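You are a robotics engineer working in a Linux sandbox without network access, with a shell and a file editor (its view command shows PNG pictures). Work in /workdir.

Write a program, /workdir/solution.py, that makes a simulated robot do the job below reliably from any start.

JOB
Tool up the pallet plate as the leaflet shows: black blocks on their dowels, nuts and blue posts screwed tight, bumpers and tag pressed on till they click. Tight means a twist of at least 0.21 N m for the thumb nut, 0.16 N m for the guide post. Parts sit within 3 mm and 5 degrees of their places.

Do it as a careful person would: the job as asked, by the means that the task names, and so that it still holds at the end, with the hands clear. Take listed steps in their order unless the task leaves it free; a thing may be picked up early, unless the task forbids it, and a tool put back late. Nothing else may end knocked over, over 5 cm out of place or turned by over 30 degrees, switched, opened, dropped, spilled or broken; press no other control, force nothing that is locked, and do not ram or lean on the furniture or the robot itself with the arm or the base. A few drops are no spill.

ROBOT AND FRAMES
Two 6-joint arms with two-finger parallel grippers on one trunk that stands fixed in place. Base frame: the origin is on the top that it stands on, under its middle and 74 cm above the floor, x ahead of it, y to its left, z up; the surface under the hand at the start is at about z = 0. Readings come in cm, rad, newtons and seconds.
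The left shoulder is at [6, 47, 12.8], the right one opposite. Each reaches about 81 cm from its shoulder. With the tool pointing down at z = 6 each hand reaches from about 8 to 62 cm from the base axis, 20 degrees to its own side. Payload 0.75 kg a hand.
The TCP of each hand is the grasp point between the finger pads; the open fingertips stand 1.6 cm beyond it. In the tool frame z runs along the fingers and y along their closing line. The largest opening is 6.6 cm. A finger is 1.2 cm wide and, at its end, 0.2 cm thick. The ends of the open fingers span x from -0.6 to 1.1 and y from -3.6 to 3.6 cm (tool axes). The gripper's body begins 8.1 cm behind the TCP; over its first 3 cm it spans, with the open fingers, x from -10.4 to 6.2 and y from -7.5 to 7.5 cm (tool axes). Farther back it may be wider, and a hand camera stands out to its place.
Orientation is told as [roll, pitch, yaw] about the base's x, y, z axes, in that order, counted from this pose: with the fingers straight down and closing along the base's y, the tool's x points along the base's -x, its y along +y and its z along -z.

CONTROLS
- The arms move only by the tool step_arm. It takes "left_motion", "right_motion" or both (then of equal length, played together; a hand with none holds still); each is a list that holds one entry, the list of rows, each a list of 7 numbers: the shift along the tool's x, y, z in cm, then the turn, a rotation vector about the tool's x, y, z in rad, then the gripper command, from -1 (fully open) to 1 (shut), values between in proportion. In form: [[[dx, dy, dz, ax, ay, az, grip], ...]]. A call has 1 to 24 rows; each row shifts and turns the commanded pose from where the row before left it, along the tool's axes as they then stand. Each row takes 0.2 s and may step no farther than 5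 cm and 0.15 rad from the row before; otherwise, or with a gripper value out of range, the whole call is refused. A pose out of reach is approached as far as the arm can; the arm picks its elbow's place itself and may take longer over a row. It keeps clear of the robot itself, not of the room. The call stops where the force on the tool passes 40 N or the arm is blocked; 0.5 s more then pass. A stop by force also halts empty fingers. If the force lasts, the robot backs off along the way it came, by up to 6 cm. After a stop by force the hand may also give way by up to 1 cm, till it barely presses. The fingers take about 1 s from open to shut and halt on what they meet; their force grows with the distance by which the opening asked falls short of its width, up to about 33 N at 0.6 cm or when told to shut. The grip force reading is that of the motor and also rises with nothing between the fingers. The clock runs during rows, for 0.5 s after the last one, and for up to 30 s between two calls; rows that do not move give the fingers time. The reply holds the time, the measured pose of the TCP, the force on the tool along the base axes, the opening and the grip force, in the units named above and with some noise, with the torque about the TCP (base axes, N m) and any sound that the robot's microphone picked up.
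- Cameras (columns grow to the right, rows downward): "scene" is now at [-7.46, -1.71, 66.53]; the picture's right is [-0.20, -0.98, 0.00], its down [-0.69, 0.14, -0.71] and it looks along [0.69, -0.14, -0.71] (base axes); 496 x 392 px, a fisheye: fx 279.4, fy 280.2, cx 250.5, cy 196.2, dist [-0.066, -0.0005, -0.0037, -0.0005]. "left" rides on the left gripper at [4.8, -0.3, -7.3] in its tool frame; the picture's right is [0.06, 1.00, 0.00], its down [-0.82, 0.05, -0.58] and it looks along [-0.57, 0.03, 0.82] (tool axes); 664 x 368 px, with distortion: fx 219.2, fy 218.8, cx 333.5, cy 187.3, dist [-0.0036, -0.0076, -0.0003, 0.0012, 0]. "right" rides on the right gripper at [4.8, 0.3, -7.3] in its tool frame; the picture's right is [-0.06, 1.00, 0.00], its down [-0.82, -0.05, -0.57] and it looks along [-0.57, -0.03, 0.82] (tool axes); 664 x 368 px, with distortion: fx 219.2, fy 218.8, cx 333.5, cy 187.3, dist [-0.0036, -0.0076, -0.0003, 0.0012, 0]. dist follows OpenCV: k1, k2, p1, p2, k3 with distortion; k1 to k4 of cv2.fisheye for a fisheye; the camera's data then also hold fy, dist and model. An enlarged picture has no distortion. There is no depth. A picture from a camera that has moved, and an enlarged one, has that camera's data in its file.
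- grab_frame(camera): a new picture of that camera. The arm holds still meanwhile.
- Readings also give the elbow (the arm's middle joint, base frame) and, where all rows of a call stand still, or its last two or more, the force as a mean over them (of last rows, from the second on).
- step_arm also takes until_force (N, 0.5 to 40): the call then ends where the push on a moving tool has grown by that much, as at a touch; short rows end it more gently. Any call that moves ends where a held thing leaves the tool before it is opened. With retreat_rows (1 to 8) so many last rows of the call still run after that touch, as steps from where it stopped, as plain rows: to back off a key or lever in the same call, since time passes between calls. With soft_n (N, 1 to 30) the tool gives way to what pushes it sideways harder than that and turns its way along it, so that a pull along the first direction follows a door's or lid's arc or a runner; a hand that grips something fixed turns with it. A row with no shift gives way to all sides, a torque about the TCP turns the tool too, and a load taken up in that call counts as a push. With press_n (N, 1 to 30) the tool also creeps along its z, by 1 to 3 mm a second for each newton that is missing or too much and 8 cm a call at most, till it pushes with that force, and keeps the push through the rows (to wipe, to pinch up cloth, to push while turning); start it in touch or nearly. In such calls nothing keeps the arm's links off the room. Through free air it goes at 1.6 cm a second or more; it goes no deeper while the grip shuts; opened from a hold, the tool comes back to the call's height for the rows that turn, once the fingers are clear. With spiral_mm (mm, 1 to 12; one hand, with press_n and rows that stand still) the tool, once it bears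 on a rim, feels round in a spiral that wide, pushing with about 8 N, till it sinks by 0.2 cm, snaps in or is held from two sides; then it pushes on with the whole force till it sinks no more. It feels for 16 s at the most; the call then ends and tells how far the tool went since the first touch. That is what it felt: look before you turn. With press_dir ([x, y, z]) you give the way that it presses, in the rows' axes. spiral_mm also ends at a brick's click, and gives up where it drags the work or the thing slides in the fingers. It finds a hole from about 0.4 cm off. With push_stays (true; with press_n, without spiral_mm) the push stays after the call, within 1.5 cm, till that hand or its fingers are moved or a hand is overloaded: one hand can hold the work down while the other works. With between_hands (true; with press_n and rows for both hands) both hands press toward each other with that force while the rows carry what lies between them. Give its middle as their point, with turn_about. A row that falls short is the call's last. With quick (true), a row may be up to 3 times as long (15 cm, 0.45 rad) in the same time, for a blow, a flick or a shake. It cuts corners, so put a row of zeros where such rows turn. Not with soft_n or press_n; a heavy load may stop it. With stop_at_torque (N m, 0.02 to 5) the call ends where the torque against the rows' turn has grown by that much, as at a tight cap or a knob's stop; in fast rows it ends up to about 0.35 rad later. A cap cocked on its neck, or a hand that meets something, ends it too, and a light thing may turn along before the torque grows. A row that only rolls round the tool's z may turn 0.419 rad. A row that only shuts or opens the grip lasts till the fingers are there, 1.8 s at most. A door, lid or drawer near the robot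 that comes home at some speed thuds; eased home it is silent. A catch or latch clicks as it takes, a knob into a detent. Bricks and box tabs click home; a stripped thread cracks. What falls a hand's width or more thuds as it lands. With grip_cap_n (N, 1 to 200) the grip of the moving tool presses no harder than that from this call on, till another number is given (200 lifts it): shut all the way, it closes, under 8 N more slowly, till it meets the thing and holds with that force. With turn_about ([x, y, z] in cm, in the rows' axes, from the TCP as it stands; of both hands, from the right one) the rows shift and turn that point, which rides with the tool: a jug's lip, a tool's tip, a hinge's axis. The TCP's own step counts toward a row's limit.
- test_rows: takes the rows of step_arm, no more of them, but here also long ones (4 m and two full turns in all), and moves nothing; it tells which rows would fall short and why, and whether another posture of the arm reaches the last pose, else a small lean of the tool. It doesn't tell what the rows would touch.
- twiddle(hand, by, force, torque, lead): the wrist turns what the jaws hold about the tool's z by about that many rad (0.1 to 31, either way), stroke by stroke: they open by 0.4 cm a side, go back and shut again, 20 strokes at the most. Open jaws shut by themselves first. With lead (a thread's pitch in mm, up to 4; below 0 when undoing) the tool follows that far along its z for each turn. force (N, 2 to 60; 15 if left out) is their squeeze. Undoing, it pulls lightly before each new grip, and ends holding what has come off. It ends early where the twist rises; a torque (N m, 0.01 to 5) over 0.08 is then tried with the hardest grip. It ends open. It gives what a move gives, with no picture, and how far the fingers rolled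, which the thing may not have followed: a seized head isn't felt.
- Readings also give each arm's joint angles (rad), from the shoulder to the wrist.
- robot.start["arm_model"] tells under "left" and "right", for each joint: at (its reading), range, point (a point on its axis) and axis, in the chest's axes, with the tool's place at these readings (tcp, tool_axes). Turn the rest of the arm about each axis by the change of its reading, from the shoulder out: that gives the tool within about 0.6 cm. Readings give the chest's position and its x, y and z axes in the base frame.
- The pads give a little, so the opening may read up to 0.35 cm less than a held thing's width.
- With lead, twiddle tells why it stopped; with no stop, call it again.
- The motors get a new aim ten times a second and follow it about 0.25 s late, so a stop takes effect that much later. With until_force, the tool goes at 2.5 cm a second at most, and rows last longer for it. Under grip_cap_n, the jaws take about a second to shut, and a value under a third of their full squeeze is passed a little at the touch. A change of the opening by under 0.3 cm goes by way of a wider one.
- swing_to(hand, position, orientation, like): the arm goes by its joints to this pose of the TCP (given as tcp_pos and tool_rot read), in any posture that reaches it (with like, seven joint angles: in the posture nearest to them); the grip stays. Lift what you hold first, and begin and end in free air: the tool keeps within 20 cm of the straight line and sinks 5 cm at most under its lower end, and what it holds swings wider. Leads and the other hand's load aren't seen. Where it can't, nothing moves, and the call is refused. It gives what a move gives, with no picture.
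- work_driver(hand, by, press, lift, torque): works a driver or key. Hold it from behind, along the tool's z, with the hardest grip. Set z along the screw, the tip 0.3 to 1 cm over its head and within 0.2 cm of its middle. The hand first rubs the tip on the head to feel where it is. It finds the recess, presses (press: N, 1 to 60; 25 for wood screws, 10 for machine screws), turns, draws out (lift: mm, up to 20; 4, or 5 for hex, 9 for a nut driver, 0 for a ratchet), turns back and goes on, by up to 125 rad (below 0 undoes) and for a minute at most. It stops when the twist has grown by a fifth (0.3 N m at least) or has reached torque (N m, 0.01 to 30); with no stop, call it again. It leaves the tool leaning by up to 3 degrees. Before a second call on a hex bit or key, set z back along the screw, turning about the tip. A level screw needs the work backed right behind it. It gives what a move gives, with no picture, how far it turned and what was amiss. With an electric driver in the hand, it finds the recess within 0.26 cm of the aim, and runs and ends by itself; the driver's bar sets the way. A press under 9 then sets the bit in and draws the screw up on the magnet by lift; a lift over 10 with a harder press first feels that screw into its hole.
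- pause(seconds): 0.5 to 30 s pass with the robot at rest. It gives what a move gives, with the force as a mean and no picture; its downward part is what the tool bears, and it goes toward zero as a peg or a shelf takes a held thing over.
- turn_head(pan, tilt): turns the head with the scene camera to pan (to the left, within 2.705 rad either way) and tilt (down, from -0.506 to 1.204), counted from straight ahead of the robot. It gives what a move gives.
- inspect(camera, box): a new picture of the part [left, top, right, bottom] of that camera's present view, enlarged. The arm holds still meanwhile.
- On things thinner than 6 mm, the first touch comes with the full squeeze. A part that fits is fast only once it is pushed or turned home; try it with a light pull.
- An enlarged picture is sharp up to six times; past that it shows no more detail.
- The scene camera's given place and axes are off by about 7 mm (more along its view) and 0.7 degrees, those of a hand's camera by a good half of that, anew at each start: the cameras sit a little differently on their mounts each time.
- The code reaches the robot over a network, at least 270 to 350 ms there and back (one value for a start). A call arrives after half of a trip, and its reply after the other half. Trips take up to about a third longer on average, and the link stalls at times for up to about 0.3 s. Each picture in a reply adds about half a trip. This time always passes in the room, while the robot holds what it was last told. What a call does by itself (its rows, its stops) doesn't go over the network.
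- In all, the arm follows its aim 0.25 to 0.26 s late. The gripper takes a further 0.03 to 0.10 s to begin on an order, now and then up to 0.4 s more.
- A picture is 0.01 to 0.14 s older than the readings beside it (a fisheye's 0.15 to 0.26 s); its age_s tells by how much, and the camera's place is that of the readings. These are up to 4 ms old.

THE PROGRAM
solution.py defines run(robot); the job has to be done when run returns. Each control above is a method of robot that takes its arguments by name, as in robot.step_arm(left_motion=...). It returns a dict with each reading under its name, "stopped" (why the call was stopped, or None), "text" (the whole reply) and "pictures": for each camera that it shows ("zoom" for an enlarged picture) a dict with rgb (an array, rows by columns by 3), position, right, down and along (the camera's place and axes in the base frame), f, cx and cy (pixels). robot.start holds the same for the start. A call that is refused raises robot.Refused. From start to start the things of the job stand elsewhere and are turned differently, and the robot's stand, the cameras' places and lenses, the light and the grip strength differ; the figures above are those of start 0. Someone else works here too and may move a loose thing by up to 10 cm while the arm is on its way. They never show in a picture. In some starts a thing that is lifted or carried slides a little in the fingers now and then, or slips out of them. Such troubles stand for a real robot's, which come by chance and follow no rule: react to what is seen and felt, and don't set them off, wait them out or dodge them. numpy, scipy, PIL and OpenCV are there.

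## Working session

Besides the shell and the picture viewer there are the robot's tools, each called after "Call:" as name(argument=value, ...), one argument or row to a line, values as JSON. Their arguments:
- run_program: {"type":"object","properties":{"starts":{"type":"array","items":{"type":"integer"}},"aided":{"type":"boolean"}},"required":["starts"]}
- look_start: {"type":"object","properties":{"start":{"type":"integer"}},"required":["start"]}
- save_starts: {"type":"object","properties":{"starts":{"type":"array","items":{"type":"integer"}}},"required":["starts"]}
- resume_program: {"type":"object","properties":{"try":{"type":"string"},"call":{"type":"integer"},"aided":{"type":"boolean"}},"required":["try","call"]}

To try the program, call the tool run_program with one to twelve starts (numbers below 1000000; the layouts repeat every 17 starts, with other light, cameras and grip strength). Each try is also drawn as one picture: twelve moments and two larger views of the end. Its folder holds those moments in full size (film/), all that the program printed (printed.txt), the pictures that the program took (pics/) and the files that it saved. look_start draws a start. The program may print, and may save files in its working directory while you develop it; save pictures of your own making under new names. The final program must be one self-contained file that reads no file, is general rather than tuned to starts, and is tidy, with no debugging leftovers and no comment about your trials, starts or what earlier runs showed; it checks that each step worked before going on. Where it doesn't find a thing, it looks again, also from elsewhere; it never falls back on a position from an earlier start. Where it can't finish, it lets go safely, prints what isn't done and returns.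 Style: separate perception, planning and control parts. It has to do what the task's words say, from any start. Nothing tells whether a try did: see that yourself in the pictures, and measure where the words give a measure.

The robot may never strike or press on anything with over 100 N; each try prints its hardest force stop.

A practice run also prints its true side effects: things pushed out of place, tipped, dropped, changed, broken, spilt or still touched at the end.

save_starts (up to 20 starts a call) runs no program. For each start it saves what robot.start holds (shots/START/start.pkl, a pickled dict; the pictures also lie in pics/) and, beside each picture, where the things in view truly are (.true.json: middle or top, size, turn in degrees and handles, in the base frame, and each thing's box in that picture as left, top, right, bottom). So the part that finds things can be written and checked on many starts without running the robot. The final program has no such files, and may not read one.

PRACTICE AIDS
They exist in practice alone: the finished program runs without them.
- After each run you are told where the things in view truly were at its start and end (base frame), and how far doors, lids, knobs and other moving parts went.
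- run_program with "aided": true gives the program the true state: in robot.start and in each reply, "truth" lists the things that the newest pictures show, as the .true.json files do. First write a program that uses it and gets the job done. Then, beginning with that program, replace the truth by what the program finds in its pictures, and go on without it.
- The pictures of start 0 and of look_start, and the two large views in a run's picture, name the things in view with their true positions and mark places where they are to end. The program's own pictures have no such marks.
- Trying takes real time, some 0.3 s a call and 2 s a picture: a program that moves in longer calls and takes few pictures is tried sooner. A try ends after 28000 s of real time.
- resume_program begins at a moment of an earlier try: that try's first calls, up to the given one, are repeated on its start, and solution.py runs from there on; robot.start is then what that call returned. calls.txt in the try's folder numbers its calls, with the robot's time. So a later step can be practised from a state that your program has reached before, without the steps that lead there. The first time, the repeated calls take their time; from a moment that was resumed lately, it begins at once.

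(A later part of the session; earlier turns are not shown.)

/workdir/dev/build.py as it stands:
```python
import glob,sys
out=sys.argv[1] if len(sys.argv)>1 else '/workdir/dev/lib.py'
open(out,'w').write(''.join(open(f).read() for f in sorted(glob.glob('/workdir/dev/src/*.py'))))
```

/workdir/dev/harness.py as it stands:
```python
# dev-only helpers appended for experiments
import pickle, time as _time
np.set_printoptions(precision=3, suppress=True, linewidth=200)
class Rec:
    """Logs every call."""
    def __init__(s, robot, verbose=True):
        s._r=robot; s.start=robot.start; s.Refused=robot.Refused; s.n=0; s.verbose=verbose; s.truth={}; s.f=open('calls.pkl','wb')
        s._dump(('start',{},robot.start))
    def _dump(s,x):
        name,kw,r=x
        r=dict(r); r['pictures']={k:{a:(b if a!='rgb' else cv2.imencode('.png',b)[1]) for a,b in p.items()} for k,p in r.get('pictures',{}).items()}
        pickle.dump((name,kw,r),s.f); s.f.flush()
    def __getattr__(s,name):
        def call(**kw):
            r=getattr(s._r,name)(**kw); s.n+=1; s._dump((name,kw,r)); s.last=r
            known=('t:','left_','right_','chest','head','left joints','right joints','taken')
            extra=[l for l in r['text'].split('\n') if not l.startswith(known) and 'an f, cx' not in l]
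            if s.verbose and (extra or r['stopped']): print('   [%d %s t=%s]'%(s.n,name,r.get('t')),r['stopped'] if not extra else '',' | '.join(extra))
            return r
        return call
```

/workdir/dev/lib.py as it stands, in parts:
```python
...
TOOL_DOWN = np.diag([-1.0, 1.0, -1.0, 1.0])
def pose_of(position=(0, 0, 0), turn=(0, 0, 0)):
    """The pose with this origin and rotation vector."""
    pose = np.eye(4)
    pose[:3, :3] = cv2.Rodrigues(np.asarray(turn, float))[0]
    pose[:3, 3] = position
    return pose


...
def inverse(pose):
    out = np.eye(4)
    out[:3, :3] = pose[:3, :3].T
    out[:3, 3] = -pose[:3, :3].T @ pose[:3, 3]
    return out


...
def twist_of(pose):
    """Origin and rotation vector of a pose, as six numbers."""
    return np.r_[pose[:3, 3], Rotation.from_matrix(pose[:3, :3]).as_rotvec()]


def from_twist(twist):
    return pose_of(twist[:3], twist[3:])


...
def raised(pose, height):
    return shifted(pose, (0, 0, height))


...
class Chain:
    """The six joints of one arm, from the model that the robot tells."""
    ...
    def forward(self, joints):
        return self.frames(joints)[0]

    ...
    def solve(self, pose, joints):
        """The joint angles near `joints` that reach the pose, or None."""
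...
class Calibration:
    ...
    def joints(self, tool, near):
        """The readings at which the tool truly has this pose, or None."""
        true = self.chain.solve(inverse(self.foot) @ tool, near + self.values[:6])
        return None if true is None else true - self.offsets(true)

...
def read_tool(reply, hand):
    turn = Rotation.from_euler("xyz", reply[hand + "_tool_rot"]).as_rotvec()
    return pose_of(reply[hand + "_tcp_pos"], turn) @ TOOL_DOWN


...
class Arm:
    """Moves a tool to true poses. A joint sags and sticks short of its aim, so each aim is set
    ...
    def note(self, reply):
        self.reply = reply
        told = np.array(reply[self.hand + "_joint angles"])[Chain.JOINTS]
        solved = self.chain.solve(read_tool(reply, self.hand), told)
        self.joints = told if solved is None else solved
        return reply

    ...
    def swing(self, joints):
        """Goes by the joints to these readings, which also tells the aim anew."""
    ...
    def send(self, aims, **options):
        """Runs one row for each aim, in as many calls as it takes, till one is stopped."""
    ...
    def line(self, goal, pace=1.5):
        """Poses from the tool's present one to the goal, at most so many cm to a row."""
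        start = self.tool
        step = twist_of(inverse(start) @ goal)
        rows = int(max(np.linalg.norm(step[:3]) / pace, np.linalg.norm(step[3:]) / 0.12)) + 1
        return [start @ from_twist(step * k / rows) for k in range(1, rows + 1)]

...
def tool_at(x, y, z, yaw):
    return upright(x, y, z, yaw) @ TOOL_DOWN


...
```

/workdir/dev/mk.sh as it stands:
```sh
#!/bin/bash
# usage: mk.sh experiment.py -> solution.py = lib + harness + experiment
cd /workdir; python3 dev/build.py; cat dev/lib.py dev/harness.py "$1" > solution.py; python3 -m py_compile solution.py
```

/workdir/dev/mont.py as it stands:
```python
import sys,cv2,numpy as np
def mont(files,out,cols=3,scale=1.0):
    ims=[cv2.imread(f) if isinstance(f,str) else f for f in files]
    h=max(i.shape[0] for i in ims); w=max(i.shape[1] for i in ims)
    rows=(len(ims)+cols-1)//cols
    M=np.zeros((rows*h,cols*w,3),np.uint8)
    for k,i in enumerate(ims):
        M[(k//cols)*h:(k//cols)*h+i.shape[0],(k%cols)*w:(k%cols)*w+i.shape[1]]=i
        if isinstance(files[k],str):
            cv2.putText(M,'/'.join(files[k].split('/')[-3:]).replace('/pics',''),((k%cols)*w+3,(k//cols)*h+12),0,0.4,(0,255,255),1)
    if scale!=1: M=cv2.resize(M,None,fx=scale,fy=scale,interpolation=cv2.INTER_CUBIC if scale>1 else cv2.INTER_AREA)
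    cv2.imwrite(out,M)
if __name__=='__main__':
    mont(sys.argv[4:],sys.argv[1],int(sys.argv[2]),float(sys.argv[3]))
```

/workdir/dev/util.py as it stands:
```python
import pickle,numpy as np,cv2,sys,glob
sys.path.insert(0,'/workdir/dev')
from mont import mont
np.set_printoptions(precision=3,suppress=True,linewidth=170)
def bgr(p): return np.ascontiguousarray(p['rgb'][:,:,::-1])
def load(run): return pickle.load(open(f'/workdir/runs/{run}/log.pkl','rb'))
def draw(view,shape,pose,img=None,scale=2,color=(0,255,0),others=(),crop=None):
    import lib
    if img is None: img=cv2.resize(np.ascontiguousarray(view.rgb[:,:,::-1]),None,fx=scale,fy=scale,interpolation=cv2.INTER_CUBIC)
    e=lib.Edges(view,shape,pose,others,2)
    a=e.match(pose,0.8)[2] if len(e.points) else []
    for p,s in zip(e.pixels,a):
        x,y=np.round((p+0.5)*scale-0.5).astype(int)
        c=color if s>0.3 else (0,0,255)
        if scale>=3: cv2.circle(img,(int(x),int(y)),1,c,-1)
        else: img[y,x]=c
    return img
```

```bash
cd /workdir; cat >> dev/util.py <<'EOF'
def calls(run):
    out=[]
    with open(f'/workdir/runs/{run}/calls.pkl','rb') as f:
        while True:
            try: out.append(pickle.load(f))
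            except EOFError: break
            except Exception: break
    return out
def pic(c,key=None):
    r=c[2] if isinstance(c,tuple) else c
    p=dict(r['pictures'][key or list(r['pictures'])[0]]); p['rgb']=cv2.imdecode(p['rgb'],1); return p
EOF
cat > dev/a1.py <<'EOF'
from util import *
from lib import *
C=calls(sys.argv[1])
st=C[0][2]
chest=pose_of(st['chest position'])
ch={h:Chain(st['arm_model'][h],chest) for h in('left','right')}
aim={};qa={};q={}
for n,(name,kw,r) in enumerate(C[1:],1):
    for h in ch:
        if name=='swing_to' and kw['hand']==h:
            aim[h]=pose_of(kw['position'],Rotation.from_euler('xyz',kw['orientation']).as_rotvec())@TOOL_DOWN
            rows=0
        elif name=='step_arm' and h+'_motion' in kw:
            for row in kw[h+'_motion'][0]: aim[h]=aim[h]@from_twist(np.array(row[:6]))
            rows=len(kw[h+'_motion'][0])
        elif name=='pause' and h in aim: rows=-1
        else: continue
        told=np.array(r[h+'_joint angles'])[Chain.JOINTS]
        qn=ch[h].solve(read_tool(r,h),told); qan=ch[h].solve(aim[h],told)
        if h in q: print(h[0],'%3d'%n,name[:5],'%2d'%rows,'t%6.1f'%r['t'],'dcmd',np.array2string((qan-qa[h])*1e3,formatter={'float':lambda x:'%6.1f'%x}),'dq',np.array2string((qn-q[h])*1e3,formatter={'float':lambda x:'%6.1f'%x}),'q-cmd',np.array2string((qn-qan)*1e3,formatter={'float':lambda x:'%5.1f'%x}))
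        q[h]=qn;qa[h]=qan
EOF
cd dev; python3 build.py; python3 a1.py 007_start1 | head -48
```

```text
l   5 swing  0 t   8.6 dcmd [1270.6  592.2 -254.8    0.8 -348.2 1268.9] dq [1263.0  586.7 -241.4   -2.0 -342.7 1260.2] q-cmd [ -2.0   8.1  16.0  -2.9   3.9  -5.1]
l   8 swing  0 t  12.9 dcmd [ -58.6  -62.1  128.3  -35.8  -48.2 -1694.6] dq [ -49.7  -42.7  114.4  -34.6  -52.1 -1679.0] q-cmd [  6.9  27.5   2.1  -1.7   0.0  10.6]
l  10 swing  0 t  17.1 dcmd [ 101.1  266.6 -201.8   -2.3  -66.4 2545.5] dq [  90.5  247.1 -187.9   -2.0  -64.9 2527.5] q-cmd [ -3.7   7.9  16.0  -1.3   1.5  -7.3]
l  12 swing  0 t  20.8 dcmd [ -14.1   52.7  -56.4    2.8    2.2 -1756.8] dq [  -4.4   53.4  -56.1    2.0    2.2 -1743.3] q-cmd [  5.9   8.7  16.2  -2.1   1.5   6.2]
l  14 swing  0 t  24.0 dcmd [  35.0 -542.0  544.6   -0.9    8.5  210.8] dq [  22.9 -526.4  526.9    0.7    8.5  198.6] q-cmd [ -6.1  24.3  -1.5  -0.5   1.5  -6.0]
l  16 step_  5 t  27.4 dcmd [ -85.6  294.7 -150.6   -0.3 -151.4 -437.6] dq [ -73.1  276.8 -133.8    1.5 -152.2 -427.6] q-cmd [  6.3   6.4  15.3   1.2   0.6   4.0]
l  17 step_  2 t  28.6 dcmd [  -1.5  -20.4   22.5   -5.0    6.3   20.0] dq [  -1.9    0.2    5.1   -4.9    6.8    9.7] q-cmd [  6.0  27.0  -2.1   1.3   1.1  -6.4]
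l  18 step_  2 t  29.9 dcmd [   9.9   -1.6  -20.6   13.7   -9.7  -21.6] dq [   0.6   -0.5   -6.2   10.7   -9.9   -8.0] q-cmd [ -3.4  28.1  12.3  -1.7   0.9   7.2]
l  19 step_  2 t  31.1 dcmd [  -4.8   -1.1   23.5  -17.0    9.4   18.3] dq [  -0.6   -1.4    9.8  -13.9    8.0    9.1] q-cmd [  0.8  27.8  -1.4   1.3  -0.5  -2.0]
l  20 step_  2 t  32.3 dcmd [   4.7   19.8  -25.0   16.9   -7.6  -22.9] dq [   2.2    0.3  -12.9   16.0   -2.9  -16.4] q-cmd [ -1.7   8.4  10.7   0.4   4.2   4.5]
l  21 step_  2 t  33.5 dcmd [ -13.0    1.1   25.0  -19.0    2.5   24.0] dq [  -4.7    2.5    9.2  -20.2    3.5   17.4] q-cmd [  6.7   9.7  -5.1  -0.8   5.2  -2.1]
l  22 step_  2 t  34.7 dcmd [  11.5  -22.0  -19.8   20.0   -3.1  -24.7] dq [   0.8    0.1   -2.9   15.5   -7.7  -13.5] q-cmd [ -4.1  31.9  11.9  -5.3   0.7   9.2]
l  24 step_  6 t  37.4 dcmd [   1.1   47.3   65.1  -14.3  -71.7   20.7] dq [  -0.5   23.3   51.3   -6.8  -70.9    4.5] q-cmd [ -5.6   8.0  -1.9   2.1   1.5  -7.0]
l  26 pause -1 t  41.8 dcmd [   0.0    0.1   -0.1   -0.0    0.0    0.0] dq [   0.5    0.6    2.9   -0.3   -0.5    0.7] q-cmd [ -5.1   8.5   1.0   1.9   1.0  -6.4]
r  26 pause -1 t  41.8 dcmd [  -0.0    0.0   -0.0    0.0    0.0   -0.0] dq [  -2.6   -4.9    3.1    1.2    6.1   -4.3] q-cmd [  5.6   8.7   6.4  -2.4   1.1   5.0]
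l  27 step_  5 t  43.7 dcmd [  -3.2  -71.2 -119.2   12.6  155.6   -7.8] dq [   1.9  -46.1 -108.0    9.8  152.7    0.6] q-cmd [ -0.0  33.6  12.3  -0.8  -1.9   1.9]
l  28 step_ 10 t  46.5 dcmd [ 144.1  297.6 -360.1  -16.3   72.1 1194.3] dq [ 136.0  277.1 -362.4  -16.6   75.1 1182.2] q-cmd [ -8.2  13.1   9.9  -1.1   1.1 -10.2]
l  29 step_  2 t  47.7 dcmd [   2.6    5.2   21.6   20.0   -7.5    3.2] dq [   1.6    4.5    7.2   18.1   -4.0    7.6] q-cmd [ -9.2  12.4  -4.5  -2.9   4.6  -5.8]
l  30 step_  2 t  48.9 dcmd [   1.0    0.8  -23.7  -17.8    5.6  -20.5] dq [   0.3   -0.6    1.6  -12.7   -4.0  -11.5] q-cmd [ -9.8  11.0  20.8   2.2  -5.0   3.2]
l  31 step_  2 t  50.1 dcmd [   0.6    1.4   -6.3   14.9    5.0   23.0] dq [   1.4    4.2  -18.2    8.1   14.7    8.9] q-cmd [ -9.1  13.8   8.9  -4.6   4.7 -10.9]
l  32 step_  2 t  51.3 dcmd [ -13.5  -23.2   31.3  -13.2  -15.3  -21.1] dq [  -2.9   -1.5   16.3   -4.5  -13.8  -11.3] q-cmd [  1.6  35.5  -6.2   4.1   6.2  -1.1]
l  33 step_  2 t  52.5 dcmd [  10.8   19.4  -26.5   11.3    9.9   24.5] dq [   2.0    0.6   -0.7    2.2   -0.5   20.5] q-cmd [ -7.2  16.7  19.5  -4.9  -4.3  -5.1]
l  34 step_  2 t  53.7 dcmd [   0.4  -20.0   -5.1  -11.0    5.2  -24.8] dq [   0.3   -2.2   -6.1   -6.7    4.7  -14.4] q-cmd [ -7.3  34.5  18.5  -0.6  -4.8   5.4]
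l  36 step_  7 t  56.6 dcmd [  -4.7   42.1   68.8   15.7  -74.9   19.5] dq [  -0.2   12.8   59.6    9.6  -76.2   11.7] q-cmd [ -2.9   5.1   9.2  -6.7  -6.1  -2.5]
l  38 pause -1 t  61.0 dcmd [  -0.0   -0.0    0.0    0.0   -0.0   -0.0] dq [   0.8   -1.4    5.6   -0.5   -3.3   -0.9] q-cmd [ -2.1   3.7  14.8  -7.2  -9.4  -3.4]
r  38 pause -1 t  61.0 dcmd [  -0.0    0.0   -0.0    0.0    0.0   -0.0] dq [  -1.7    0.0   -0.4   -0.0    0.3   -1.7] q-cmd [  3.9   8.8   6.1  -2.4   1.5   3.3]
l  39 step_  5 t  62.9 dcmd [   0.1  -47.1 -135.7  -13.9  155.3  -24.1] dq [   0.3  -26.6 -120.8   -4.8  156.5  -11.6] q-cmd [ -1.9  24.2  29.8   1.8  -8.1   9.1]
l  40 step_ 16 t  67.0 dcmd [-210.4  -37.0  165.3    5.2 -116.1 -1946.2] dq [-204.2  -32.8  141.2    5.7 -109.3 -1951.3] q-cmd [  4.3  28.4   5.7   2.3  -1.3   4.0]
l  41 step_  2 t  68.2 dcmd [  -2.0   -4.8    4.9   -5.0   -2.2   21.1] dq [  -0.2   -0.5    1.7   -5.6   -2.5   10.2] q-cmd [  6.1  32.6   2.5   1.7  -1.7  -6.9]
l  42 step_  2 t  69.4 dcmd [  -1.8   -4.3    3.2    5.1    4.9  -21.1] dq [  -0.0   -5.0    3.7   -0.1    4.1   -0.0] q-cmd [  7.9  31.9   3.1  -3.5  -2.5  14.1]
l  43 step_  2 t  70.6 dcmd [  -1.8   19.7  -19.5   -0.0   -8.3   -5.1] dq [  -4.5    0.5  -13.0    1.9   -0.6  -16.2] q-cmd [  5.3  12.7   9.6  -1.6   5.2   3.0]
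l  44 step_  2 t  71.8 dcmd [  16.6  -22.5   35.2   -5.0   -5.5   30.3] dq [   8.2   -3.1   29.8   -4.9  -13.5   22.2] q-cmd [ -3.0  32.2   4.2  -1.5  -2.8  -5.1]
l  45 step_  2 t  73.0 dcmd [   1.8   -0.8  -28.5   13.2   12.4  -19.7] dq [   1.0   -0.4  -14.9   12.5   11.9  -11.6] q-cmd [ -3.8  32.6  17.7  -2.1  -3.2   3.0]
l  46 step_  2 t  74.2 dcmd [   2.1   -0.6   23.5  -19.3   -8.9   25.2] dq [   2.3   -0.3    3.3  -18.7   -3.2   17.9] q-cmd [ -3.7  32.9  -2.4  -1.5   2.5  -4.3]
l  48 step_  7 t  77.0 dcmd [  -5.0   43.1   47.9   19.4  -72.1  -24.6] dq [  -0.1   15.1   60.0   13.3  -84.2  -10.9] q-cmd [  1.2   4.9   9.6  -7.6  -9.6   9.4]
l  50 pause -1 t  81.5 dcmd [   0.0   -0.0    0.0   -0.0   -0.0    0.0] dq [   0.1    1.8    0.9    3.6    1.0   -1.1] q-cmd [  1.3   6.7  10.5  -4.1  -8.6   8.4]
r  50 pause -1 t  81.5 dcmd [   0.0    0.0    0.0    0.0    0.0    0.0] dq [  -0.5   -1.8    1.2    0.4   -1.3   -0.4] q-cmd [  3.4   7.0   7.2  -2.0   0.1   3.0]
l  51 step_  5 t  83.3 dcmd [   0.1  -52.8 -131.1  -13.9  159.4   18.2] dq [   1.1  -31.2 -119.1  -10.8  165.6    3.7] q-cmd [  2.3  28.3  22.4  -1.0  -2.5  -6.1]
l  52 swing  0 t  85.6 dcmd [-1165.7 -768.0  404.4    3.5  392.4  573.4] dq [-1164.4 -779.4  381.4    5.9  395.5  570.9] q-cmd [  3.6  16.9  -0.6   1.3   0.6  -8.6]
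r  53 swing  0 t  88.0 dcmd [1279.4  613.8 -286.7    0.9 -338.1 1281.0] dq [1274.5  612.5 -275.5    1.2 -337.9 1273.1] q-cmd [ -1.5   5.7  18.4  -1.8   0.3  -5.0]
r  56 swing  0 t  92.3 dcmd [ -90.2 -109.1  151.5   35.0  -10.0 -1678.1] dq [ -82.8  -90.2  137.6   34.3  -11.8 -1664.1] q-cmd [  5.9  24.6   4.5  -2.4  -1.4   9.1]
r  58 swing  0 t  96.6 dcmd [  89.4  264.8 -195.1    4.4  -76.8 2533.9] dq [  79.5  247.9 -183.9    4.4  -71.3 2516.7] q-cmd [ -4.1   7.8  15.8  -2.4   4.1  -8.1]
r  60 swing  0 t 100.2 dcmd [  -9.7   56.0  -60.3    0.3    4.6 -1754.4] dq [  -0.0   55.9  -58.2   -0.2    1.8 -1739.0] q-cmd [  5.6   7.7  17.8  -2.9   1.3   7.3]
r  62 swing  0 t 102.9 dcmd [  25.3 -544.4  541.1   -0.0   11.9  200.5] dq [  13.7 -530.9  523.6    3.1   10.2  186.4] q-cmd [ -6.0  21.3   0.4   0.2  -0.4  -6.7]
r  64 step_  5 t 106.2 dcmd [ -80.2  297.1 -150.2   -5.4 -153.3 -432.4] dq [ -64.1  283.2 -132.9   -8.6 -155.7 -412.4] q-cmd [ 10.0   7.4  17.7  -2.9  -2.9  13.3]
r  65 step_  2 t 107.5 dcmd [  -5.2  -21.6   20.2   18.0    9.7   -5.3] dq [  -7.9   -2.3    3.7   21.4    8.0  -17.5] q-cmd [  7.4  26.7   1.2   0.5  -4.5   1.0]
r  66 step_  2 t 108.7 dcmd [  12.3   -0.3  -21.5  -20.0   -7.5   26.0] dq [  -0.2   -0.4   -6.5  -17.3   -1.4   16.3] q-cmd [ -5.1  26.6  16.3   3.2   1.5  -8.7]
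r  67 step_  2 t 109.9 dcmd [   2.8    9.5   23.0   13.8   -1.4  -20.1] dq [   5.6   -0.4    7.6    7.2   -2.8   -5.8] q-cmd [ -2.3  16.7   0.9  -3.4   0.2   5.6]
```

```bash
cd /workdir; cat > dev/e2.py <<'EOF'
def run(robot):
    robot=Rec(robot)
    a=Arm(robot,'left'); b=Arm(robot,'right')
    b.swing(b.calibration.joints(tool_at(30,-52,30,0),b.joints))
    q0=a.chain.solve(tool_at(28,12,14,-0.5),a.joints)
    F=a.chain.forward
    a.swing(q0); 
    c=a.chain.solve(a.aim,q0)
    def pauses(n):
        for k in range(n): a.note(robot.pause(seconds=0.5))
    pauses(5)
    # descents
    for dz in (-3,3,-1,-1,-1,3):
        n=6
        a.send([raised(a.aim,dz*k/n) for k in range(1,n+1)]); pauses(4)
    c=a.chain.solve(a.aim,q0)
    # slow hysteresis loop
    step=np.array([2,3,3,1.5,1.5,2.5])*1e-3
    for s in [1]*12+[-1]*22+[1]*14:
        c=c+s*step; a.send([F(c)])
    # dither landing
    rng=np.random.default_rng(1)
    B=np.array([5,10,8,2,2,6])*1e-3
    for k in range(10):
        c=c+rng.normal(0,0.02,6)*[1,1,1,.5,.5,1]
        amp=[2.4,-2.0,1.7,-1.4,1.1,-0.8,0.5,0]
        a.send([F(c+B*x) for x in amp for _ in range(1 if k%2 else 2)]); pauses(1)
EOF
dev/mk.sh dev/e2.py
```

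```text
(no output)
```

Call:
run_program(
  starts=[1],
  aided=true,
)

```text
start 1: the program ran to its end; ended at 146 s after 105 calls; force stops 0; side effects: none; picture: runs/008_start1/film.png
truly, at the start (base frame, cm): long nest bar middle [19.2, 24.6, 1.1], turned -65.0 degrees; locating pin middle [36.1, 23.2, 2.2], turned -65.0 degrees; low stop block middle [11.9, -18.5, 1.8], turned -125.0 degrees; short nest bar middle [29.4, 37.5, 1.1], turned 148.0 degrees; low stop block middle [29.3, -33.2, 1.8], turned 109.0 degrees; tall rest block middle [20.0, -40.9, 4.8], turned -156.0 degrees; thumb nut middle [11.6, 7.5, 0.8], turned 0.0 degrees; thumb nut middle [51.6, 39.1, 0.8], turned 62.0 degrees; guide post middle [37.5, -25.4, 7.7], turned -90.0 degrees; guide post middle [37.5, -32.6, 7.7], turned -90.0 degrees; corner bumper middle [17.3, -27.5, 1.0], turned -74.0 degrees; corner bumper middle [43.9, -21.0, 1.0], turned 145.0 degrees; corner bumper middle [7.4, -25.5, 1.0], turned -155.0 degrees; corner bumper middle [46.0, -36.6, 1.0], turned 24.0 degrees; data tag middle [19.2, 38.0, 0.6], turned -39.0 degrees; leaflet middle [58.6, 1.4, 13.3], turned -93.0 degrees
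truly, at the end (base frame, cm): long nest bar middle [19.2, 24.6, 1.1], turned -65.0 degrees; locating pin middle [36.1, 23.2, 2.2], turned -65.0 degrees; low stop block middle [11.9, -18.5, 1.8], turned -125.0 degrees; short nest bar middle [29.4, 37.5, 1.1], turned 148.0 degrees; low stop block middle [29.3, -33.2, 1.8], turned 109.0 degrees; tall rest block middle [20.0, -40.9, 4.8], turned -156.0 degrees; thumb nut middle [11.6, 7.5, 0.8], turned 0.0 degrees; thumb nut middle [51.6, 39.1, 0.8], turned 62.0 degrees; guide post middle [37.5, -25.4, 7.7], turned -90.0 degrees; guide post middle [37.5, -32.6, 7.7], turned -90.0 degrees; corner bumper middle [17.3, -27.5, 1.0], turned -74.0 degrees; corner bumper middle [43.9, -21.0, 1.0], turned 145.0 degrees; corner bumper middle [7.4, -25.5, 1.0], turned -155.0 degrees; corner bumper middle [46.0, -36.6, 1.0], turned 24.0 degrees; data tag middle [19.2, 38.0, 0.6], turned -39.0 degrees; leaflet middle [58.6, 1.4, 13.3], turned -93.0 degrees
```

```bash
cd /workdir/dev; cat > a2.py <<'EOF'
from util import *
from lib import *
import matplotlib
EOF
python3 a2.py; python3 a1.py 008_start1 | grep '^l' | cut -c3-5,6-22,74-200 | sed -n '1,36p'; python3 a1.py 008_start1 | grep '^l' | cut -c3-5,6-22,74-200 | sed -n '84,104p'
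```

```text
  3 pause -1 t   4.0q [  -0.3   -1.5    3.9    0.9   -2.9   -1.5] q-cmd [ -6.2  27.0   4.1  -0.2  -1.2   3.8]
  4 pause -1 t   5.3q [   0.4   -0.3    0.5    0.0   -0.1    0.4] q-cmd [ -5.8  26.7   4.6  -0.2  -1.3   4.2]
  5 pause -1 t   6.6q [   0.4   -1.6    1.9    0.0   -0.3    0.4] q-cmd [ -5.4  25.1   6.5  -0.2  -1.7   4.7]
  6 pause -1 t   7.9q [   0.2   -0.2    0.2    0.0   -0.1    0.2] q-cmd [ -5.2  24.9   6.8  -0.2  -1.7   4.9]
  7 pause -1 t   9.2q [   0.3   -0.6    0.9    0.0   -0.3    0.3] q-cmd [ -4.9  24.3   7.7  -0.2  -2.0   5.1]
  8 step_  6 t  11.2q [   0.5    5.8   63.8   -1.5  -88.3    0.9] q-cmd [ -4.4   5.2   3.4  -1.6   2.6   6.1]
  9 pause -1 t  12.5q [   0.2    0.2    1.1    0.0   -1.3   -1.8] q-cmd [ -4.2   5.4   4.5  -1.6   1.3   4.3]
 10 pause -1 t  13.7q [   0.6   -0.4    0.9   -0.0   -0.5    0.6] q-cmd [ -3.6   5.0   5.4  -1.6   0.8   4.9]
 11 pause -1 t  15.0q [  -0.0    0.7    0.1    0.5    0.1   -0.2] q-cmd [ -3.6   5.7   5.5  -1.1   0.9   4.7]
 12 pause -1 t  16.3q [   0.3   -0.4    1.3   -0.0   -0.9    0.3] q-cmd [ -3.3   5.2   6.8  -1.1   0.0   5.0]
 13 step_  6 t  18.3q [   1.2   -3.9  -52.6   -0.7   87.9   -2.7] q-cmd [ -2.1  26.3  22.2  -1.8  -5.0   2.3]
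 14 pause -1 t  19.6q [  -0.9   -0.8   -1.3    1.8    1.1   -1.3] q-cmd [ -3.0  25.5  20.9  -0.0  -3.9   0.9]
 15 pause -1 t  20.9q [   0.5   -0.7   -0.3   -1.0   -0.7    0.8] q-cmd [ -2.5  24.7  20.5  -1.0  -4.5   1.7]
 16 pause -1 t  22.2q [   0.1   -0.7   -0.0    0.0    0.7    0.1] q-cmd [ -2.4  24.1  20.5  -1.0  -3.8   1.8]
 17 pause -1 t  23.5q [   0.4   -1.0    0.0   -1.0   -0.8    0.6] q-cmd [ -2.0  23.0  20.5  -2.0  -4.6   2.4]
 18 step_  6 t  25.5q [  -0.6    0.2    2.1    1.3  -22.5   -0.9] q-cmd [ -2.7  15.9  -1.2  -0.7   4.2   1.5]
 19 pause -1 t  26.7q [   0.1   -0.3    1.1   -0.0   -0.8    0.1] q-cmd [ -2.6  15.6  -0.1  -0.7   3.3   1.6]
 20 pause -1 t  28.0q [  -0.2    0.2    0.1    0.5    0.6   -0.3] q-cmd [ -2.7  15.8  -0.1  -0.2   4.0   1.3]
 21 pause -1 t  29.3q [   0.1   -0.4    0.9   -0.0   -0.5    0.1] q-cmd [ -2.7  15.4   0.8  -0.2   3.5   1.4]
 22 pause -1 t  30.6q [   0.1   -0.4    0.9    0.0   -0.5    0.1] q-cmd [ -2.6  15.1   1.6  -0.2   3.0   1.5]
 23 step_  6 t  32.6q [  -0.2    0.5   26.7   -0.4  -36.1   -0.1] q-cmd [ -2.8   7.2   5.7  -0.7  -2.2   1.4]
 24 pause -1 t  33.9q [  -0.4    0.8   -0.5    1.0    1.4   -0.7] q-cmd [ -3.2   8.1   5.2   0.4  -0.7   0.7]
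 25 pause -1 t  35.2q [   0.1   -0.2    1.3   -0.0   -1.1    0.1] q-cmd [ -3.1   7.9   6.4   0.4  -1.8   0.8]
 26 pause -1 t  36.5q [   0.3   -0.4    1.3   -0.0   -0.9    0.3] q-cmd [ -2.8   7.5   7.7   0.4  -2.7   1.0]
 27 pause -1 t  37.7q [   0.9    0.4    0.2   -1.8    0.4    1.5] q-cmd [ -1.9   7.8   7.9  -1.5  -2.3   2.5]
 28 step_  6 t  39.7q [  -1.0    9.6   14.5    0.8  -26.8   -1.2] q-cmd [ -2.9   8.2   0.8  -0.7   1.7   1.3]
 29 pause -1 t  41.0q [   0.1   -0.0    1.4   -0.0   -1.4    0.1] q-cmd [ -2.8   8.2   2.2  -0.7   0.3   1.4]
 30 pause -1 t  42.3q [   0.6   -0.3    1.1   -0.0   -0.8    0.6] q-cmd [ -2.2   7.8   3.4  -0.7  -0.5   2.0]
 31 pause -1 t  43.6q [   0.0    1.3   -0.8    0.1    1.8   -1.0] q-cmd [ -2.2   9.1   2.7  -0.5   1.2   1.0]
 32 pause -1 t  44.9q [  -0.2    0.4    0.2    0.0   -0.5   -0.2] q-cmd [ -2.4   9.5   2.8  -0.5   0.7   0.8]
 33 step_  6 t  46.9q [   0.6   -5.7  -53.9   -0.4   89.6   -0.4] q-cmd [ -1.8  28.8  16.9  -0.9  -2.7   0.3]
 34 pause -1 t  48.2q [  -0.3   -0.4   -0.8    0.9    0.7   -0.5] q-cmd [ -2.1  28.4  16.1  -0.1  -1.9  -0.2]
 35 pause -1 t  49.5q [   0.5   -0.7   -0.1   -1.0   -1.0    0.8] q-cmd [ -1.6  27.7  15.9  -1.1  -2.9   0.6]
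 36 pause -1 t  50.8q [   0.1   -0.1   -1.3    0.0    1.4    0.1] q-cmd [ -1.5  27.7  14.6  -1.0  -1.6   0.7]
 37 pause -1 t  52.1q [   1.0   -1.5    0.8   -1.0   -1.0    2.2] q-cmd [ -0.5  26.1  15.4  -2.0  -2.6   3.0]
 38 step_  1 t  53.1q [  -0.8    0.1   -1.1    5.5    0.4   -3.1] q-cmd [ -3.2  23.2  11.3   1.9  -3.7  -2.6]
 86 step_ 16 t 104.5q [  12.9   20.1   20.8  -13.9   -0.7   10.5] q-cmd [  0.5  12.9  12.6  -1.4  -7.8  -1.2]
 87 pause -1 t 105.8q [  -0.4    0.4   -0.2    0.5    0.7   -0.5] q-cmd [  0.2  13.3  12.4  -0.9  -7.2  -1.7]
 88 step_  8 t 108.3q [  -8.1   14.3    1.6    1.4    8.4   13.8] q-cmd [  2.8  16.0   6.7  -2.4   1.0   1.2]
 89 pause -1 t 109.5q [  -0.1    0.4   -0.6   -0.0    0.2   -0.1] q-cmd [  2.7  16.4   6.0  -2.4   1.2   1.1]
 90 step_ 16 t 113.5q [ -19.4    2.7   -9.6    8.3   -6.4   -5.9] q-cmd [ -2.0  22.4   6.1  -0.1  -5.6   1.0]
 91 pause -1 t 114.8q [   0.2   -0.2    0.3    0.0   -0.1    0.2] q-cmd [ -1.8  22.2   6.4  -0.1  -5.7   1.2]
 92 step_  8 t 117.2q [ -12.2   -4.5    2.0   -5.0   19.2   18.3] q-cmd [  1.6  22.8   8.2  -2.4   0.6  -0.6]
 93 pause -1 t 118.5q [   0.0   -0.2   -0.4    0.0    0.6   -0.0] q-cmd [  1.6  22.6   7.8  -2.4   1.2  -0.6]
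 94 step_ 16 t 122.5q [ -55.7  -44.2    4.6   -3.1   -5.4    5.2] q-cmd [  0.2  16.2  15.9  -1.2  -6.3   0.3]
 95 pause -1 t 123.8q [   0.0    0.0    0.0    0.0    0.0    0.0] q-cmd [  0.2  16.2  15.9  -1.2  -6.3   0.3]
 96 step_  8 t 126.2q [  45.4  -14.3   -9.7   21.4    7.4   15.2] q-cmd [  3.2  24.1  13.7  -0.3  -5.4   2.2]
 97 pause -1 t 127.5q [   0.1   -0.5    0.0   -0.6   -0.3    0.2] q-cmd [  3.2  23.6  13.7  -0.8  -5.7   2.4]
 98 step_ 16 t 131.5q [ -12.7  -39.9   -2.9    0.4   -8.4  -10.8] q-cmd [  0.8  16.7   7.5  -1.6  -1.9   5.3]
 99 pause -1 t 132.8q [   0.2   -0.2    0.3   -0.0   -0.1    0.2] q-cmd [  1.0  16.5   7.8  -1.6  -1.9   5.5]
100 step_  8 t 135.2q [  -2.7  -15.8    0.9    1.8    3.8  -17.1] q-cmd [ -0.2  19.6  10.6  -0.7   1.5  -1.5]
101 pause -1 t 136.5q [   0.3   -1.0    1.0   -1.1   -1.7    0.5] q-cmd [  0.1  18.7  11.6  -1.8  -0.2  -1.0]
102 step_ 16 t 140.5q [  13.2   26.6   -3.4   -8.4   11.2   -9.9] q-cmd [  1.4  27.4   1.8  -2.0   3.7  -0.8]
103 pause -1 t 141.8q [  -0.0   -0.1   -0.3   -0.0    0.3    0.0] q-cmd [  1.4  27.4   1.6  -2.0   4.0  -0.8]
104 step_  8 t 144.2q [  13.7  -31.5   30.2    0.4  -19.8   -5.7] q-cmd [ -2.5  17.3  13.5  -1.4  -3.2  -0.2]
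105 pause -1 t 145.5q [   0.2   -0.2   -0.0   -0.0    0.3    0.2] q-cmd [ -2.3  17.1  13.5  -1.4  -3.0  -0.0]Traceback (most recent call last):
  File "/workdir/dev/a2.py", line 3, in <module>
    import matplotlib
ModuleNotFoundError: No module named 'matplotlib'
```

```bash
cd /workdir/dev; cat >> util.py <<'EOF'
def plot(series,size=(330,260),title=''):
    img=np.full((size[1],size[0],3),255,np.uint8)
    allx=np.concatenate([np.asarray(s[0],float) for s in series]); ally=np.concatenate([np.asarray(s[1],float) for s in series])
    x0,x1,y0,y1=allx.min(),allx.max()+1e-9,ally.min(),ally.max()+1e-9
    cols=[(200,0,0),(0,0,220),(0,150,0),(0,140,220),(150,0,150),(100,100,100)]
    def P(x,y): return np.c_[30+(np.asarray(x)-x0)/(x1-x0)*(size[0]-40),size[1]-20-(np.asarray(y)-y0)/(y1-y0)*(size[1]-40)].round().astype(np.int32)
    if y0<0<y1: p=P([x0,x1],[0,0]); cv2.line(img,tuple(map(int,p[0])),tuple(map(int,p[1])),(200,200,200))
    for k,s in enumerate(series):
        p=P(s[0],s[1])
        if len(s)<3: cv2.polylines(img,[p],False,cols[k%6],1,cv2.LINE_AA)
        for q in p: cv2.circle(img,tuple(map(int,q)),2,cols[k%6],-1)
    for t,o in (('%.3g'%y1,(0,20)),('%.3g'%y0,(0,size[1]-20)),('%.3g'%x0,(30,size[1]-4)),('%.3g'%x1,(size[0]-40,size[1]-4)),(title,(80,12))):
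        cv2.putText(img,t,o,0,0.4,(0,0,0),1,cv2.LINE_AA)
    return img
def grid(imgs,cols):
    h=max(i.shape[0] for i in imgs); w=max(i.shape[1] for i in imgs)
    rows=(len(imgs)+cols-1)//cols; out=np.zeros((rows*h,cols*w,3),np.uint8)
    for k,i in enumerate(imgs): out[k//cols*h:k//cols*h+i.shape[0],k%cols*w:k%cols*w+i.shape[1]]=i
    return out
EOF
cat > a2.py <<'EOF'
from util import *
from lib import *
C=calls(sys.argv[1]); st=C[0][2]; h='left'
ch=Chain(st['arm_model'][h],pose_of(st['chest position']))
R=[]
for n,(name,kw,r) in enumerate(C[1:],1):
    if name=='swing_to':
        if kw['hand']!=h: continue
        aim=pose_of(kw['position'],Rotation.from_euler('xyz',kw['orientation']).as_rotvec())@TOOL_DOWN
    elif name=='step_arm':
        for row in kw[h+'_motion'][0]: aim=aim@from_twist(np.array(row[:6]))
    told=np.array(r[h+'_joint angles'])[Chain.JOINTS]
    R.append((n,told,ch.solve(read_tool(r,h),told),ch.solve(aim,told)))
n=np.array([r[0] for r in R]); told,q,c=(np.array([r[k] for r in R])*1e3 for k in (1,2,3))
m=(n>=37)&(n<=85)
ims=[plot([(c[m,j]-c[m,j][0],q[m,j]-c[m,j][0]),(c[m,j]-c[m,j][0],told[m,j]-c[m,j][0]),(c[m,j]-c[m,j][0],c[m,j]-c[m,j][0])],title='J%d'%(j+1)) for j in range(6)]
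cv2.imwrite('../view/hyst.png',grid(ims,3))
print((told-q).mean(0),(told-q).std(0))
print(C[50][2]['text'])
EOF
python3 a2.py 008_start1
```

```text
[ 0.076  0.222  0.119  0.111 -0.138  0.235] [0.568 0.772 0.831 0.753 0.889 0.852]
t: 65.4
left_tcp_pos: [26.43, 12.38, 12.05]
left_tool_rot: [0.024, 0.075, -0.487]
left_contact_force: [-1.8, 5.9, -0.4]
left_ft_torque: [-0.11, -0.05, -0.04]
left_width: 6.61
left_grasp_force: 0.1
left_joint angles: [1.028, 0.243, 0.0, 1.616, 0.019, 1.361, 0.536]
left_elbow: [12.89, 36.01, 40.7]
right_tcp_pos: [29.96, -51.98, 29.97]
right_tool_rot: [0.0, -0.002, -0.002]
right_contact_force: [1.3, 0.4, 0.0]
right_ft_torque: [-0.03, -0.04, -0.05]
right_width: 6.62
right_grasp_force: 0.1
right_joint angles: [-0.206, -0.351, 0.0, 1.689, 0.0, 1.803, -0.204]
right_elbow: [1.43, -46.04, 43.17]
left joints allow a turn about the tool's z of: [3.491, -2.443]
chest position: [-0.0, 0.0, 12.79]
chest axes: [[1.0, 0.0, 0.0], [0.0, 1.0, 0.0], [0.0, 0.0, 1.0]]
head pan, tilt: [-0.255, 1.016]
```

View /workdir/view/hyst.png

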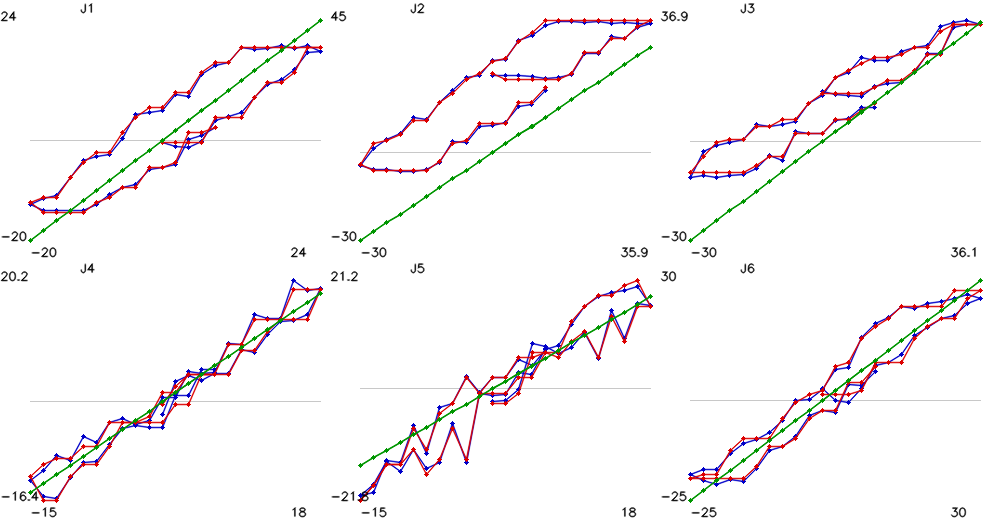

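```bash
cd /workdir/dev; cat > a3.py <<'EOF'
from util import *
from lib import *
C=calls(sys.argv[1]); st=C[0][2]; h='left'
ch=Chain(st['arm_model'][h],pose_of(st['chest position']))
R=[]
def eul(p): return np.degrees(Rotation.from_matrix((p@TOOL_DOWN)[:3,:3]).as_euler('xyz'))
for n,(name,kw,r) in enumerate(C[1:],1):
    if name=='swing_to':
        if kw['hand']!=h: continue
        aim=pose_of(kw['position'],Rotation.from_euler('xyz',kw['orientation']).as_rotvec())@TOOL_DOWN
    elif name=='step_arm':
        for row in kw[h+'_motion'][0]: aim=aim@from_twist(np.array(row[:6]))
    told=np.array(r[h+'_joint angles'])[Chain.JOINTS]
    q=ch.solve(read_tool(r,h),told); c=ch.solve(aim,told)
    R.append((n,aim,q,c))
    if 50<=n<=72: print(n,aim[:3,3],eul(aim),(q-c)*1e3)
# try roundings
for name,rp,ra in (('none',1e-6,1e-6),('1mm',0.1,1e-6),('1deg',1e-6,1),('.5deg',1e-6,.5),('both',.1,1),('1mm+.1',.1,.1),('1mm+.5',.1,.5),('.01rad',1e-6,0.573),('1mm+.01rad',.1,0.573)):
    E=[]
    for n,aim,q,c in R:
        if n<38: continue
        a=pose_of(np.round(aim[:3,3]/rp)*rp,Rotation.from_euler('xyz',np.radians(np.round(eul(aim)/ra)*ra)).as_rotvec())@TOOL_DOWN
        E.append(q-ch.solve(a,q))
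    E=np.array(E)*1e3; print(name,E.std(0),np.diff(E[:47],axis=0).std(0))
EOF
python3 a3.py 008_start1
```

```text
50 [26.456 12.182 12.59 ] [  0.931   3.34  -28.077] [-2.938 10.916  3.86   1.978  3.536 -0.904]
51 [26.61  12.14  12.793] [  0.773   2.931 -28.136] [-1.593 14.234  6.365  5.183  4.203  0.588]
52 [26.763 12.1   12.997] [  0.618   2.521 -28.193] [ 1.003 16.867  7.976  0.367  5.238  2.172]
53 [26.916 12.061 13.202] [  0.465   2.11  -28.249] [ 2.469 20.508  5.245  1.853  6.004  4.333]
54 [27.068 12.024 13.408] [  0.314   1.698 -28.303] [ 4.171 23.418  7.562  3.984  5.557  5.458]
55 [27.22  11.988 13.616] [  0.166   1.286 -28.355] [ 6.521 26.716  9.564  0.558  3.613  8.511]
56 [27.372 11.953 13.824] [  0.02    0.872 -28.406] [ 5.643 29.487  9.838  2.298  0.896  8.236]
57 [27.523 11.92  14.034] [ -0.123   0.458 -28.456] [ 7.028 31.251 12.802 -1.072  1.751  9.296]
58 [27.674 11.888 14.245] [ -0.265   0.043 -28.504] [ 7.201 31.009 16.489  0.312 -0.002  8.113]
59 [27.825 11.858 14.457] [ -0.404  -0.373 -28.551] [ 4.766 32.118 15.154  2.093  2.799  3.222]
60 [27.975 11.829 14.67 ] [ -0.54   -0.79  -28.597] [ 7.12  28.823 16.57  -0.78   0.767  5.265]
61 [28.125 11.802 14.885] [ -0.675  -1.207 -28.641] [ 5.951 31.478 14.099  0.729  2.259  2.663]
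62 [28.274 11.776 15.1  ] [ -0.807  -1.626 -28.684] [ 7.624 29.374 14.644 -1.568  0.744  2.806]
63 [28.423 11.751 15.317] [ -0.937  -2.045 -28.725] [ 9.238 31.686 12.078 -0.674  5.389  5.064]
64 [28.571 11.728 15.534] [ -1.065  -2.464 -28.765] [ 6.451 30.047 14.109  1.703  1.703  2.601]
65 [28.719 11.707 15.753] [ -1.19   -2.885 -28.804] [ 5.141 28.997 16.708  2.539  2.299  1.936]
66 [28.866 11.686 15.973] [ -1.314  -3.306 -28.842] [ 6.77  26.176 20.217  0.774 -5.1    2.783]
67 [29.013 11.668 16.194] [ -1.435  -3.728 -28.878] [ 7.899 29.921 18.718  3.282  1.904  4.159]
68 [29.159 11.651 16.417] [ -1.554  -4.15  -28.914] [ 6.589 27.46  20.8    0.714 -3.975  4.198]
69 [29.305 11.635 16.64 ] [ -1.671  -4.573 -28.948] [ 4.956 28.338 22.747  3.182 -2.041  2.787]
70 [29.45  11.621 16.864] [ -1.786  -4.997 -28.981] [ 6.436 28.255 23.922  2.083 -6.749  5.241]
71 [29.594 11.608 17.09 ] [ -1.898  -5.421 -29.013] [ 7.161 25.731 19.17   1.908 -5.81   6.541]
72 [29.45  11.621 16.864] [ -1.786  -4.997 -28.981] [ 3.944 21.248 16.848 -2.188 -5.122  2.463]
none [4.581 7.733 6.112 1.868 3.98  3.681] [1.697 2.712 2.73  2.133 4.306 2.191]
1mm [4.595 7.773 6.413 1.87  4.329 3.751] [2.169 3.18  3.491 2.131 4.529 2.532]
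1deg [5.274 8.847 8.084 4.996 8.482 6.736] [ 3.237  5.843  7.837  6.707 11.991  5.752]
.5deg [4.805 7.736 6.296 3.223 4.458 5.03 ] [2.633 3.251 4.087 4.677 5.256 3.753]
both [5.276 8.829 8.371 4.998 8.834 6.845] [ 3.767  5.95   8.117  6.734 12.185  6.297]
1mm+.1 [4.628 7.726 6.439 1.99  4.445 3.837] [2.287 3.175 3.535 2.343 4.867 2.916]
1mm+.5 [4.855 7.79  6.518 3.222 4.591 5.114] [3.163 3.452 4.182 4.671 5.187 4.21 ]
.01rad [4.745 8.153 6.485 3.18  5.491 5.015] [2.269 4.464 5.28  3.696 8.138 4.048]
1mm+.01rad [4.76  8.272 6.943 3.188 5.804 5.001] [2.419 5.298 6.304 3.714 8.205 3.962]
```

```bash
cd /workdir/dev; cat >> a3.py <<'EOF'
n=np.array([r[0] for r in R]); m=(n>=37)&(n<=85)
E=np.array([np.r_[(ch.forward(q)[:3,3]-aim[:3,3])*10,twist_of(ch.forward(q)@inverse(aim))[3:]*1e3] for _,aim,q,c in R])
D=np.array([(q-c)*1e3 for _,aim,q,c in R])
ims=[plot([(n[m],E[m,j])],title='x y z rx ry rz'.split()[j]) for j in range(6)]+[plot([(n[m],D[m,j])],title='J%d'%(j+1)) for j in range(6)]
cv2.imwrite('../view/hyst.png',grid(ims,3))
EOF
python3 a3.py 008_start1 >/dev/null
```

```text
(no output)
```

View /workdir/view/hyst.png

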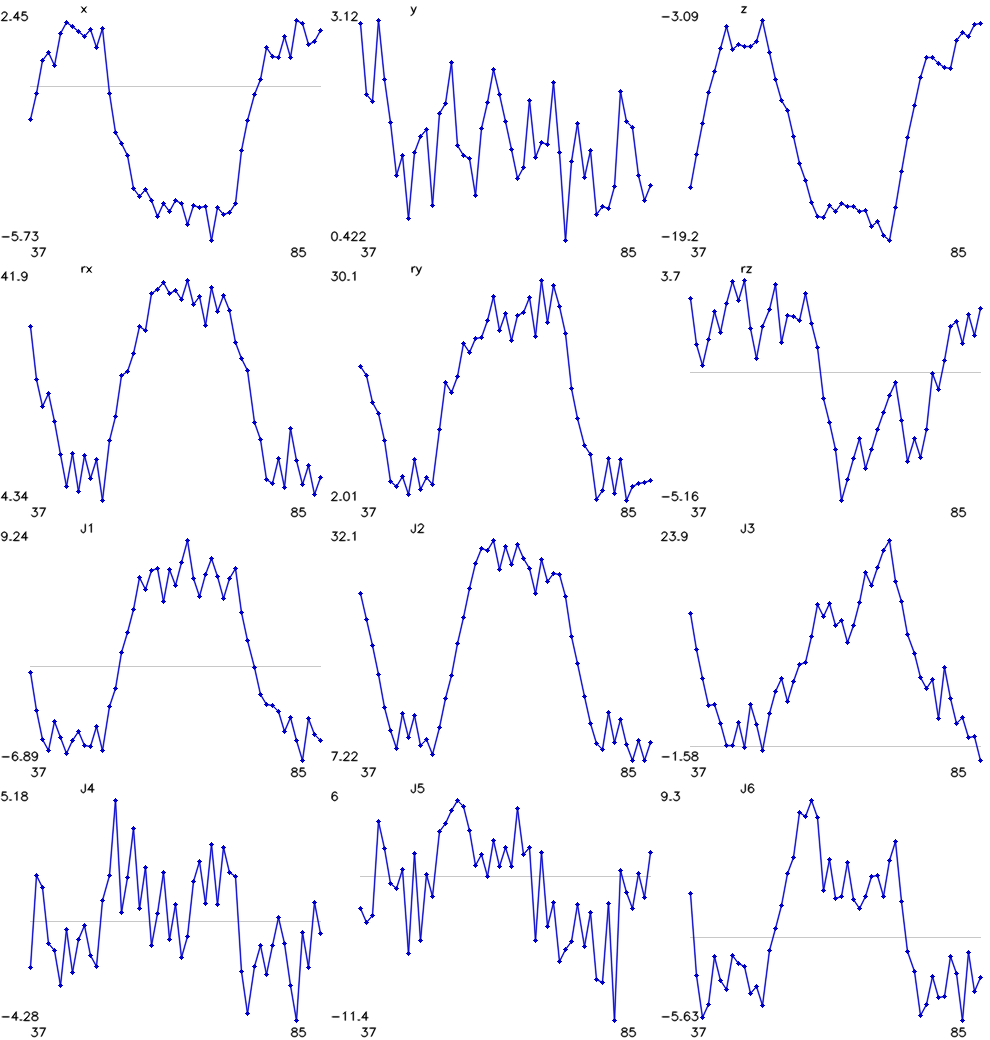

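```bash
cd /workdir; cat > dev/e3.py <<'EOF'
def run(robot):
    robot=Rec(robot)
    a=Arm(robot,'left'); b=Arm(robot,'right')
    b.swing(b.calibration.joints(tool_at(30,-52,30,0),b.joints))
    q0=a.chain.solve(tool_at(28,10,10,-0.5),a.joints)
    F=a.chain.forward
    a.swing(q0); 
    c=a.chain.solve(a.aim,q0)
    mode=int(abs(robot.start['left_tcp_pos'][0]*100))%1
    for k in range(6): a.send([F(c)])
    for j,st in ((4,1.5e-3),(2,3e-3),(0,2e-3)):
        for s in [1]*16+[-1]*10:
            c=c.copy(); c[j]+=s*st; a.send([F(c)])
            if j==4: robot.inspect(camera='left',box=[160,0,504,190])
EOF
dev/mk.sh dev/e3.py
```

```text
(no output)
```

Call:
run_program(
  starts=[1],
  aided=true,
)

```text
start 1: the program ran to its end; ended at 99 s after 112 calls; force stops 0; side effects: none; picture: runs/009_start1/film.png
truly, at the start (base frame, cm): long nest bar middle [19.2, 24.6, 1.1], turned -65.0 degrees; locating pin middle [36.1, 23.2, 2.2], turned -65.0 degrees; low stop block middle [11.9, -18.5, 1.8], turned -125.0 degrees; short nest bar middle [29.4, 37.5, 1.1], turned 148.0 degrees; low stop block middle [29.3, -33.2, 1.8], turned 109.0 degrees; tall rest block middle [20.0, -40.9, 4.8], turned -156.0 degrees; thumb nut middle [11.6, 7.5, 0.8], turned 0.0 degrees; thumb nut middle [51.6, 39.1, 0.8], turned 62.0 degrees; guide post middle [37.5, -25.4, 7.7], turned -90.0 degrees; guide post middle [37.5, -32.6, 7.7], turned -90.0 degrees; corner bumper middle [17.3, -27.5, 1.0], turned -74.0 degrees; corner bumper middle [43.9, -21.0, 1.0], turned 145.0 degrees; corner bumper middle [7.4, -25.5, 1.0], turned -155.0 degrees; corner bumper middle [46.0, -36.6, 1.0], turned 24.0 degrees; data tag middle [19.2, 38.0, 0.6], turned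 -39.0 degrees; leaflet middle [58.6, 1.4, 13.3], turned -93.0 degrees
truly, at the end (base frame, cm): long nest bar middle [19.2, 24.6, 1.1], turned -65.0 degrees; locating pin middle [36.1, 23.2, 2.2], turned -65.0 degrees; low stop block middle [11.9, -18.5, 1.8], turned -125.0 degrees; short nest bar middle [29.4, 37.5, 1.1], turned 148.0 degrees; low stop block middle [29.3, -33.2, 1.8], turned 109.0 degrees; tall rest block middle [20.0, -40.9, 4.8], turned -156.0 degrees; thumb nut middle [11.6, 7.5, 0.8], turned 0.0 degrees; thumb nut middle [51.6, 39.1, 0.8], turned 62.0 degrees; guide post middle [37.5, -25.4, 7.7], turned -90.0 degrees; guide post middle [37.5, -32.6, 7.7], turned -90.0 degrees; corner bumper middle [17.3, -27.5, 1.0], turned -74.0 degrees; corner bumper middle [43.9, -21.0, 1.0], turned 145.0 degrees; corner bumper middle [7.4, -25.5, 1.0], turned -155.0 degrees; corner bumper middle [46.0, -36.6, 1.0], turned 24.0 degrees; data tag middle [19.2, 38.0, 0.6], turned -39.0 degrees; leaflet middle [58.6, 1.4, 13.3], turned -93.0 degrees
```

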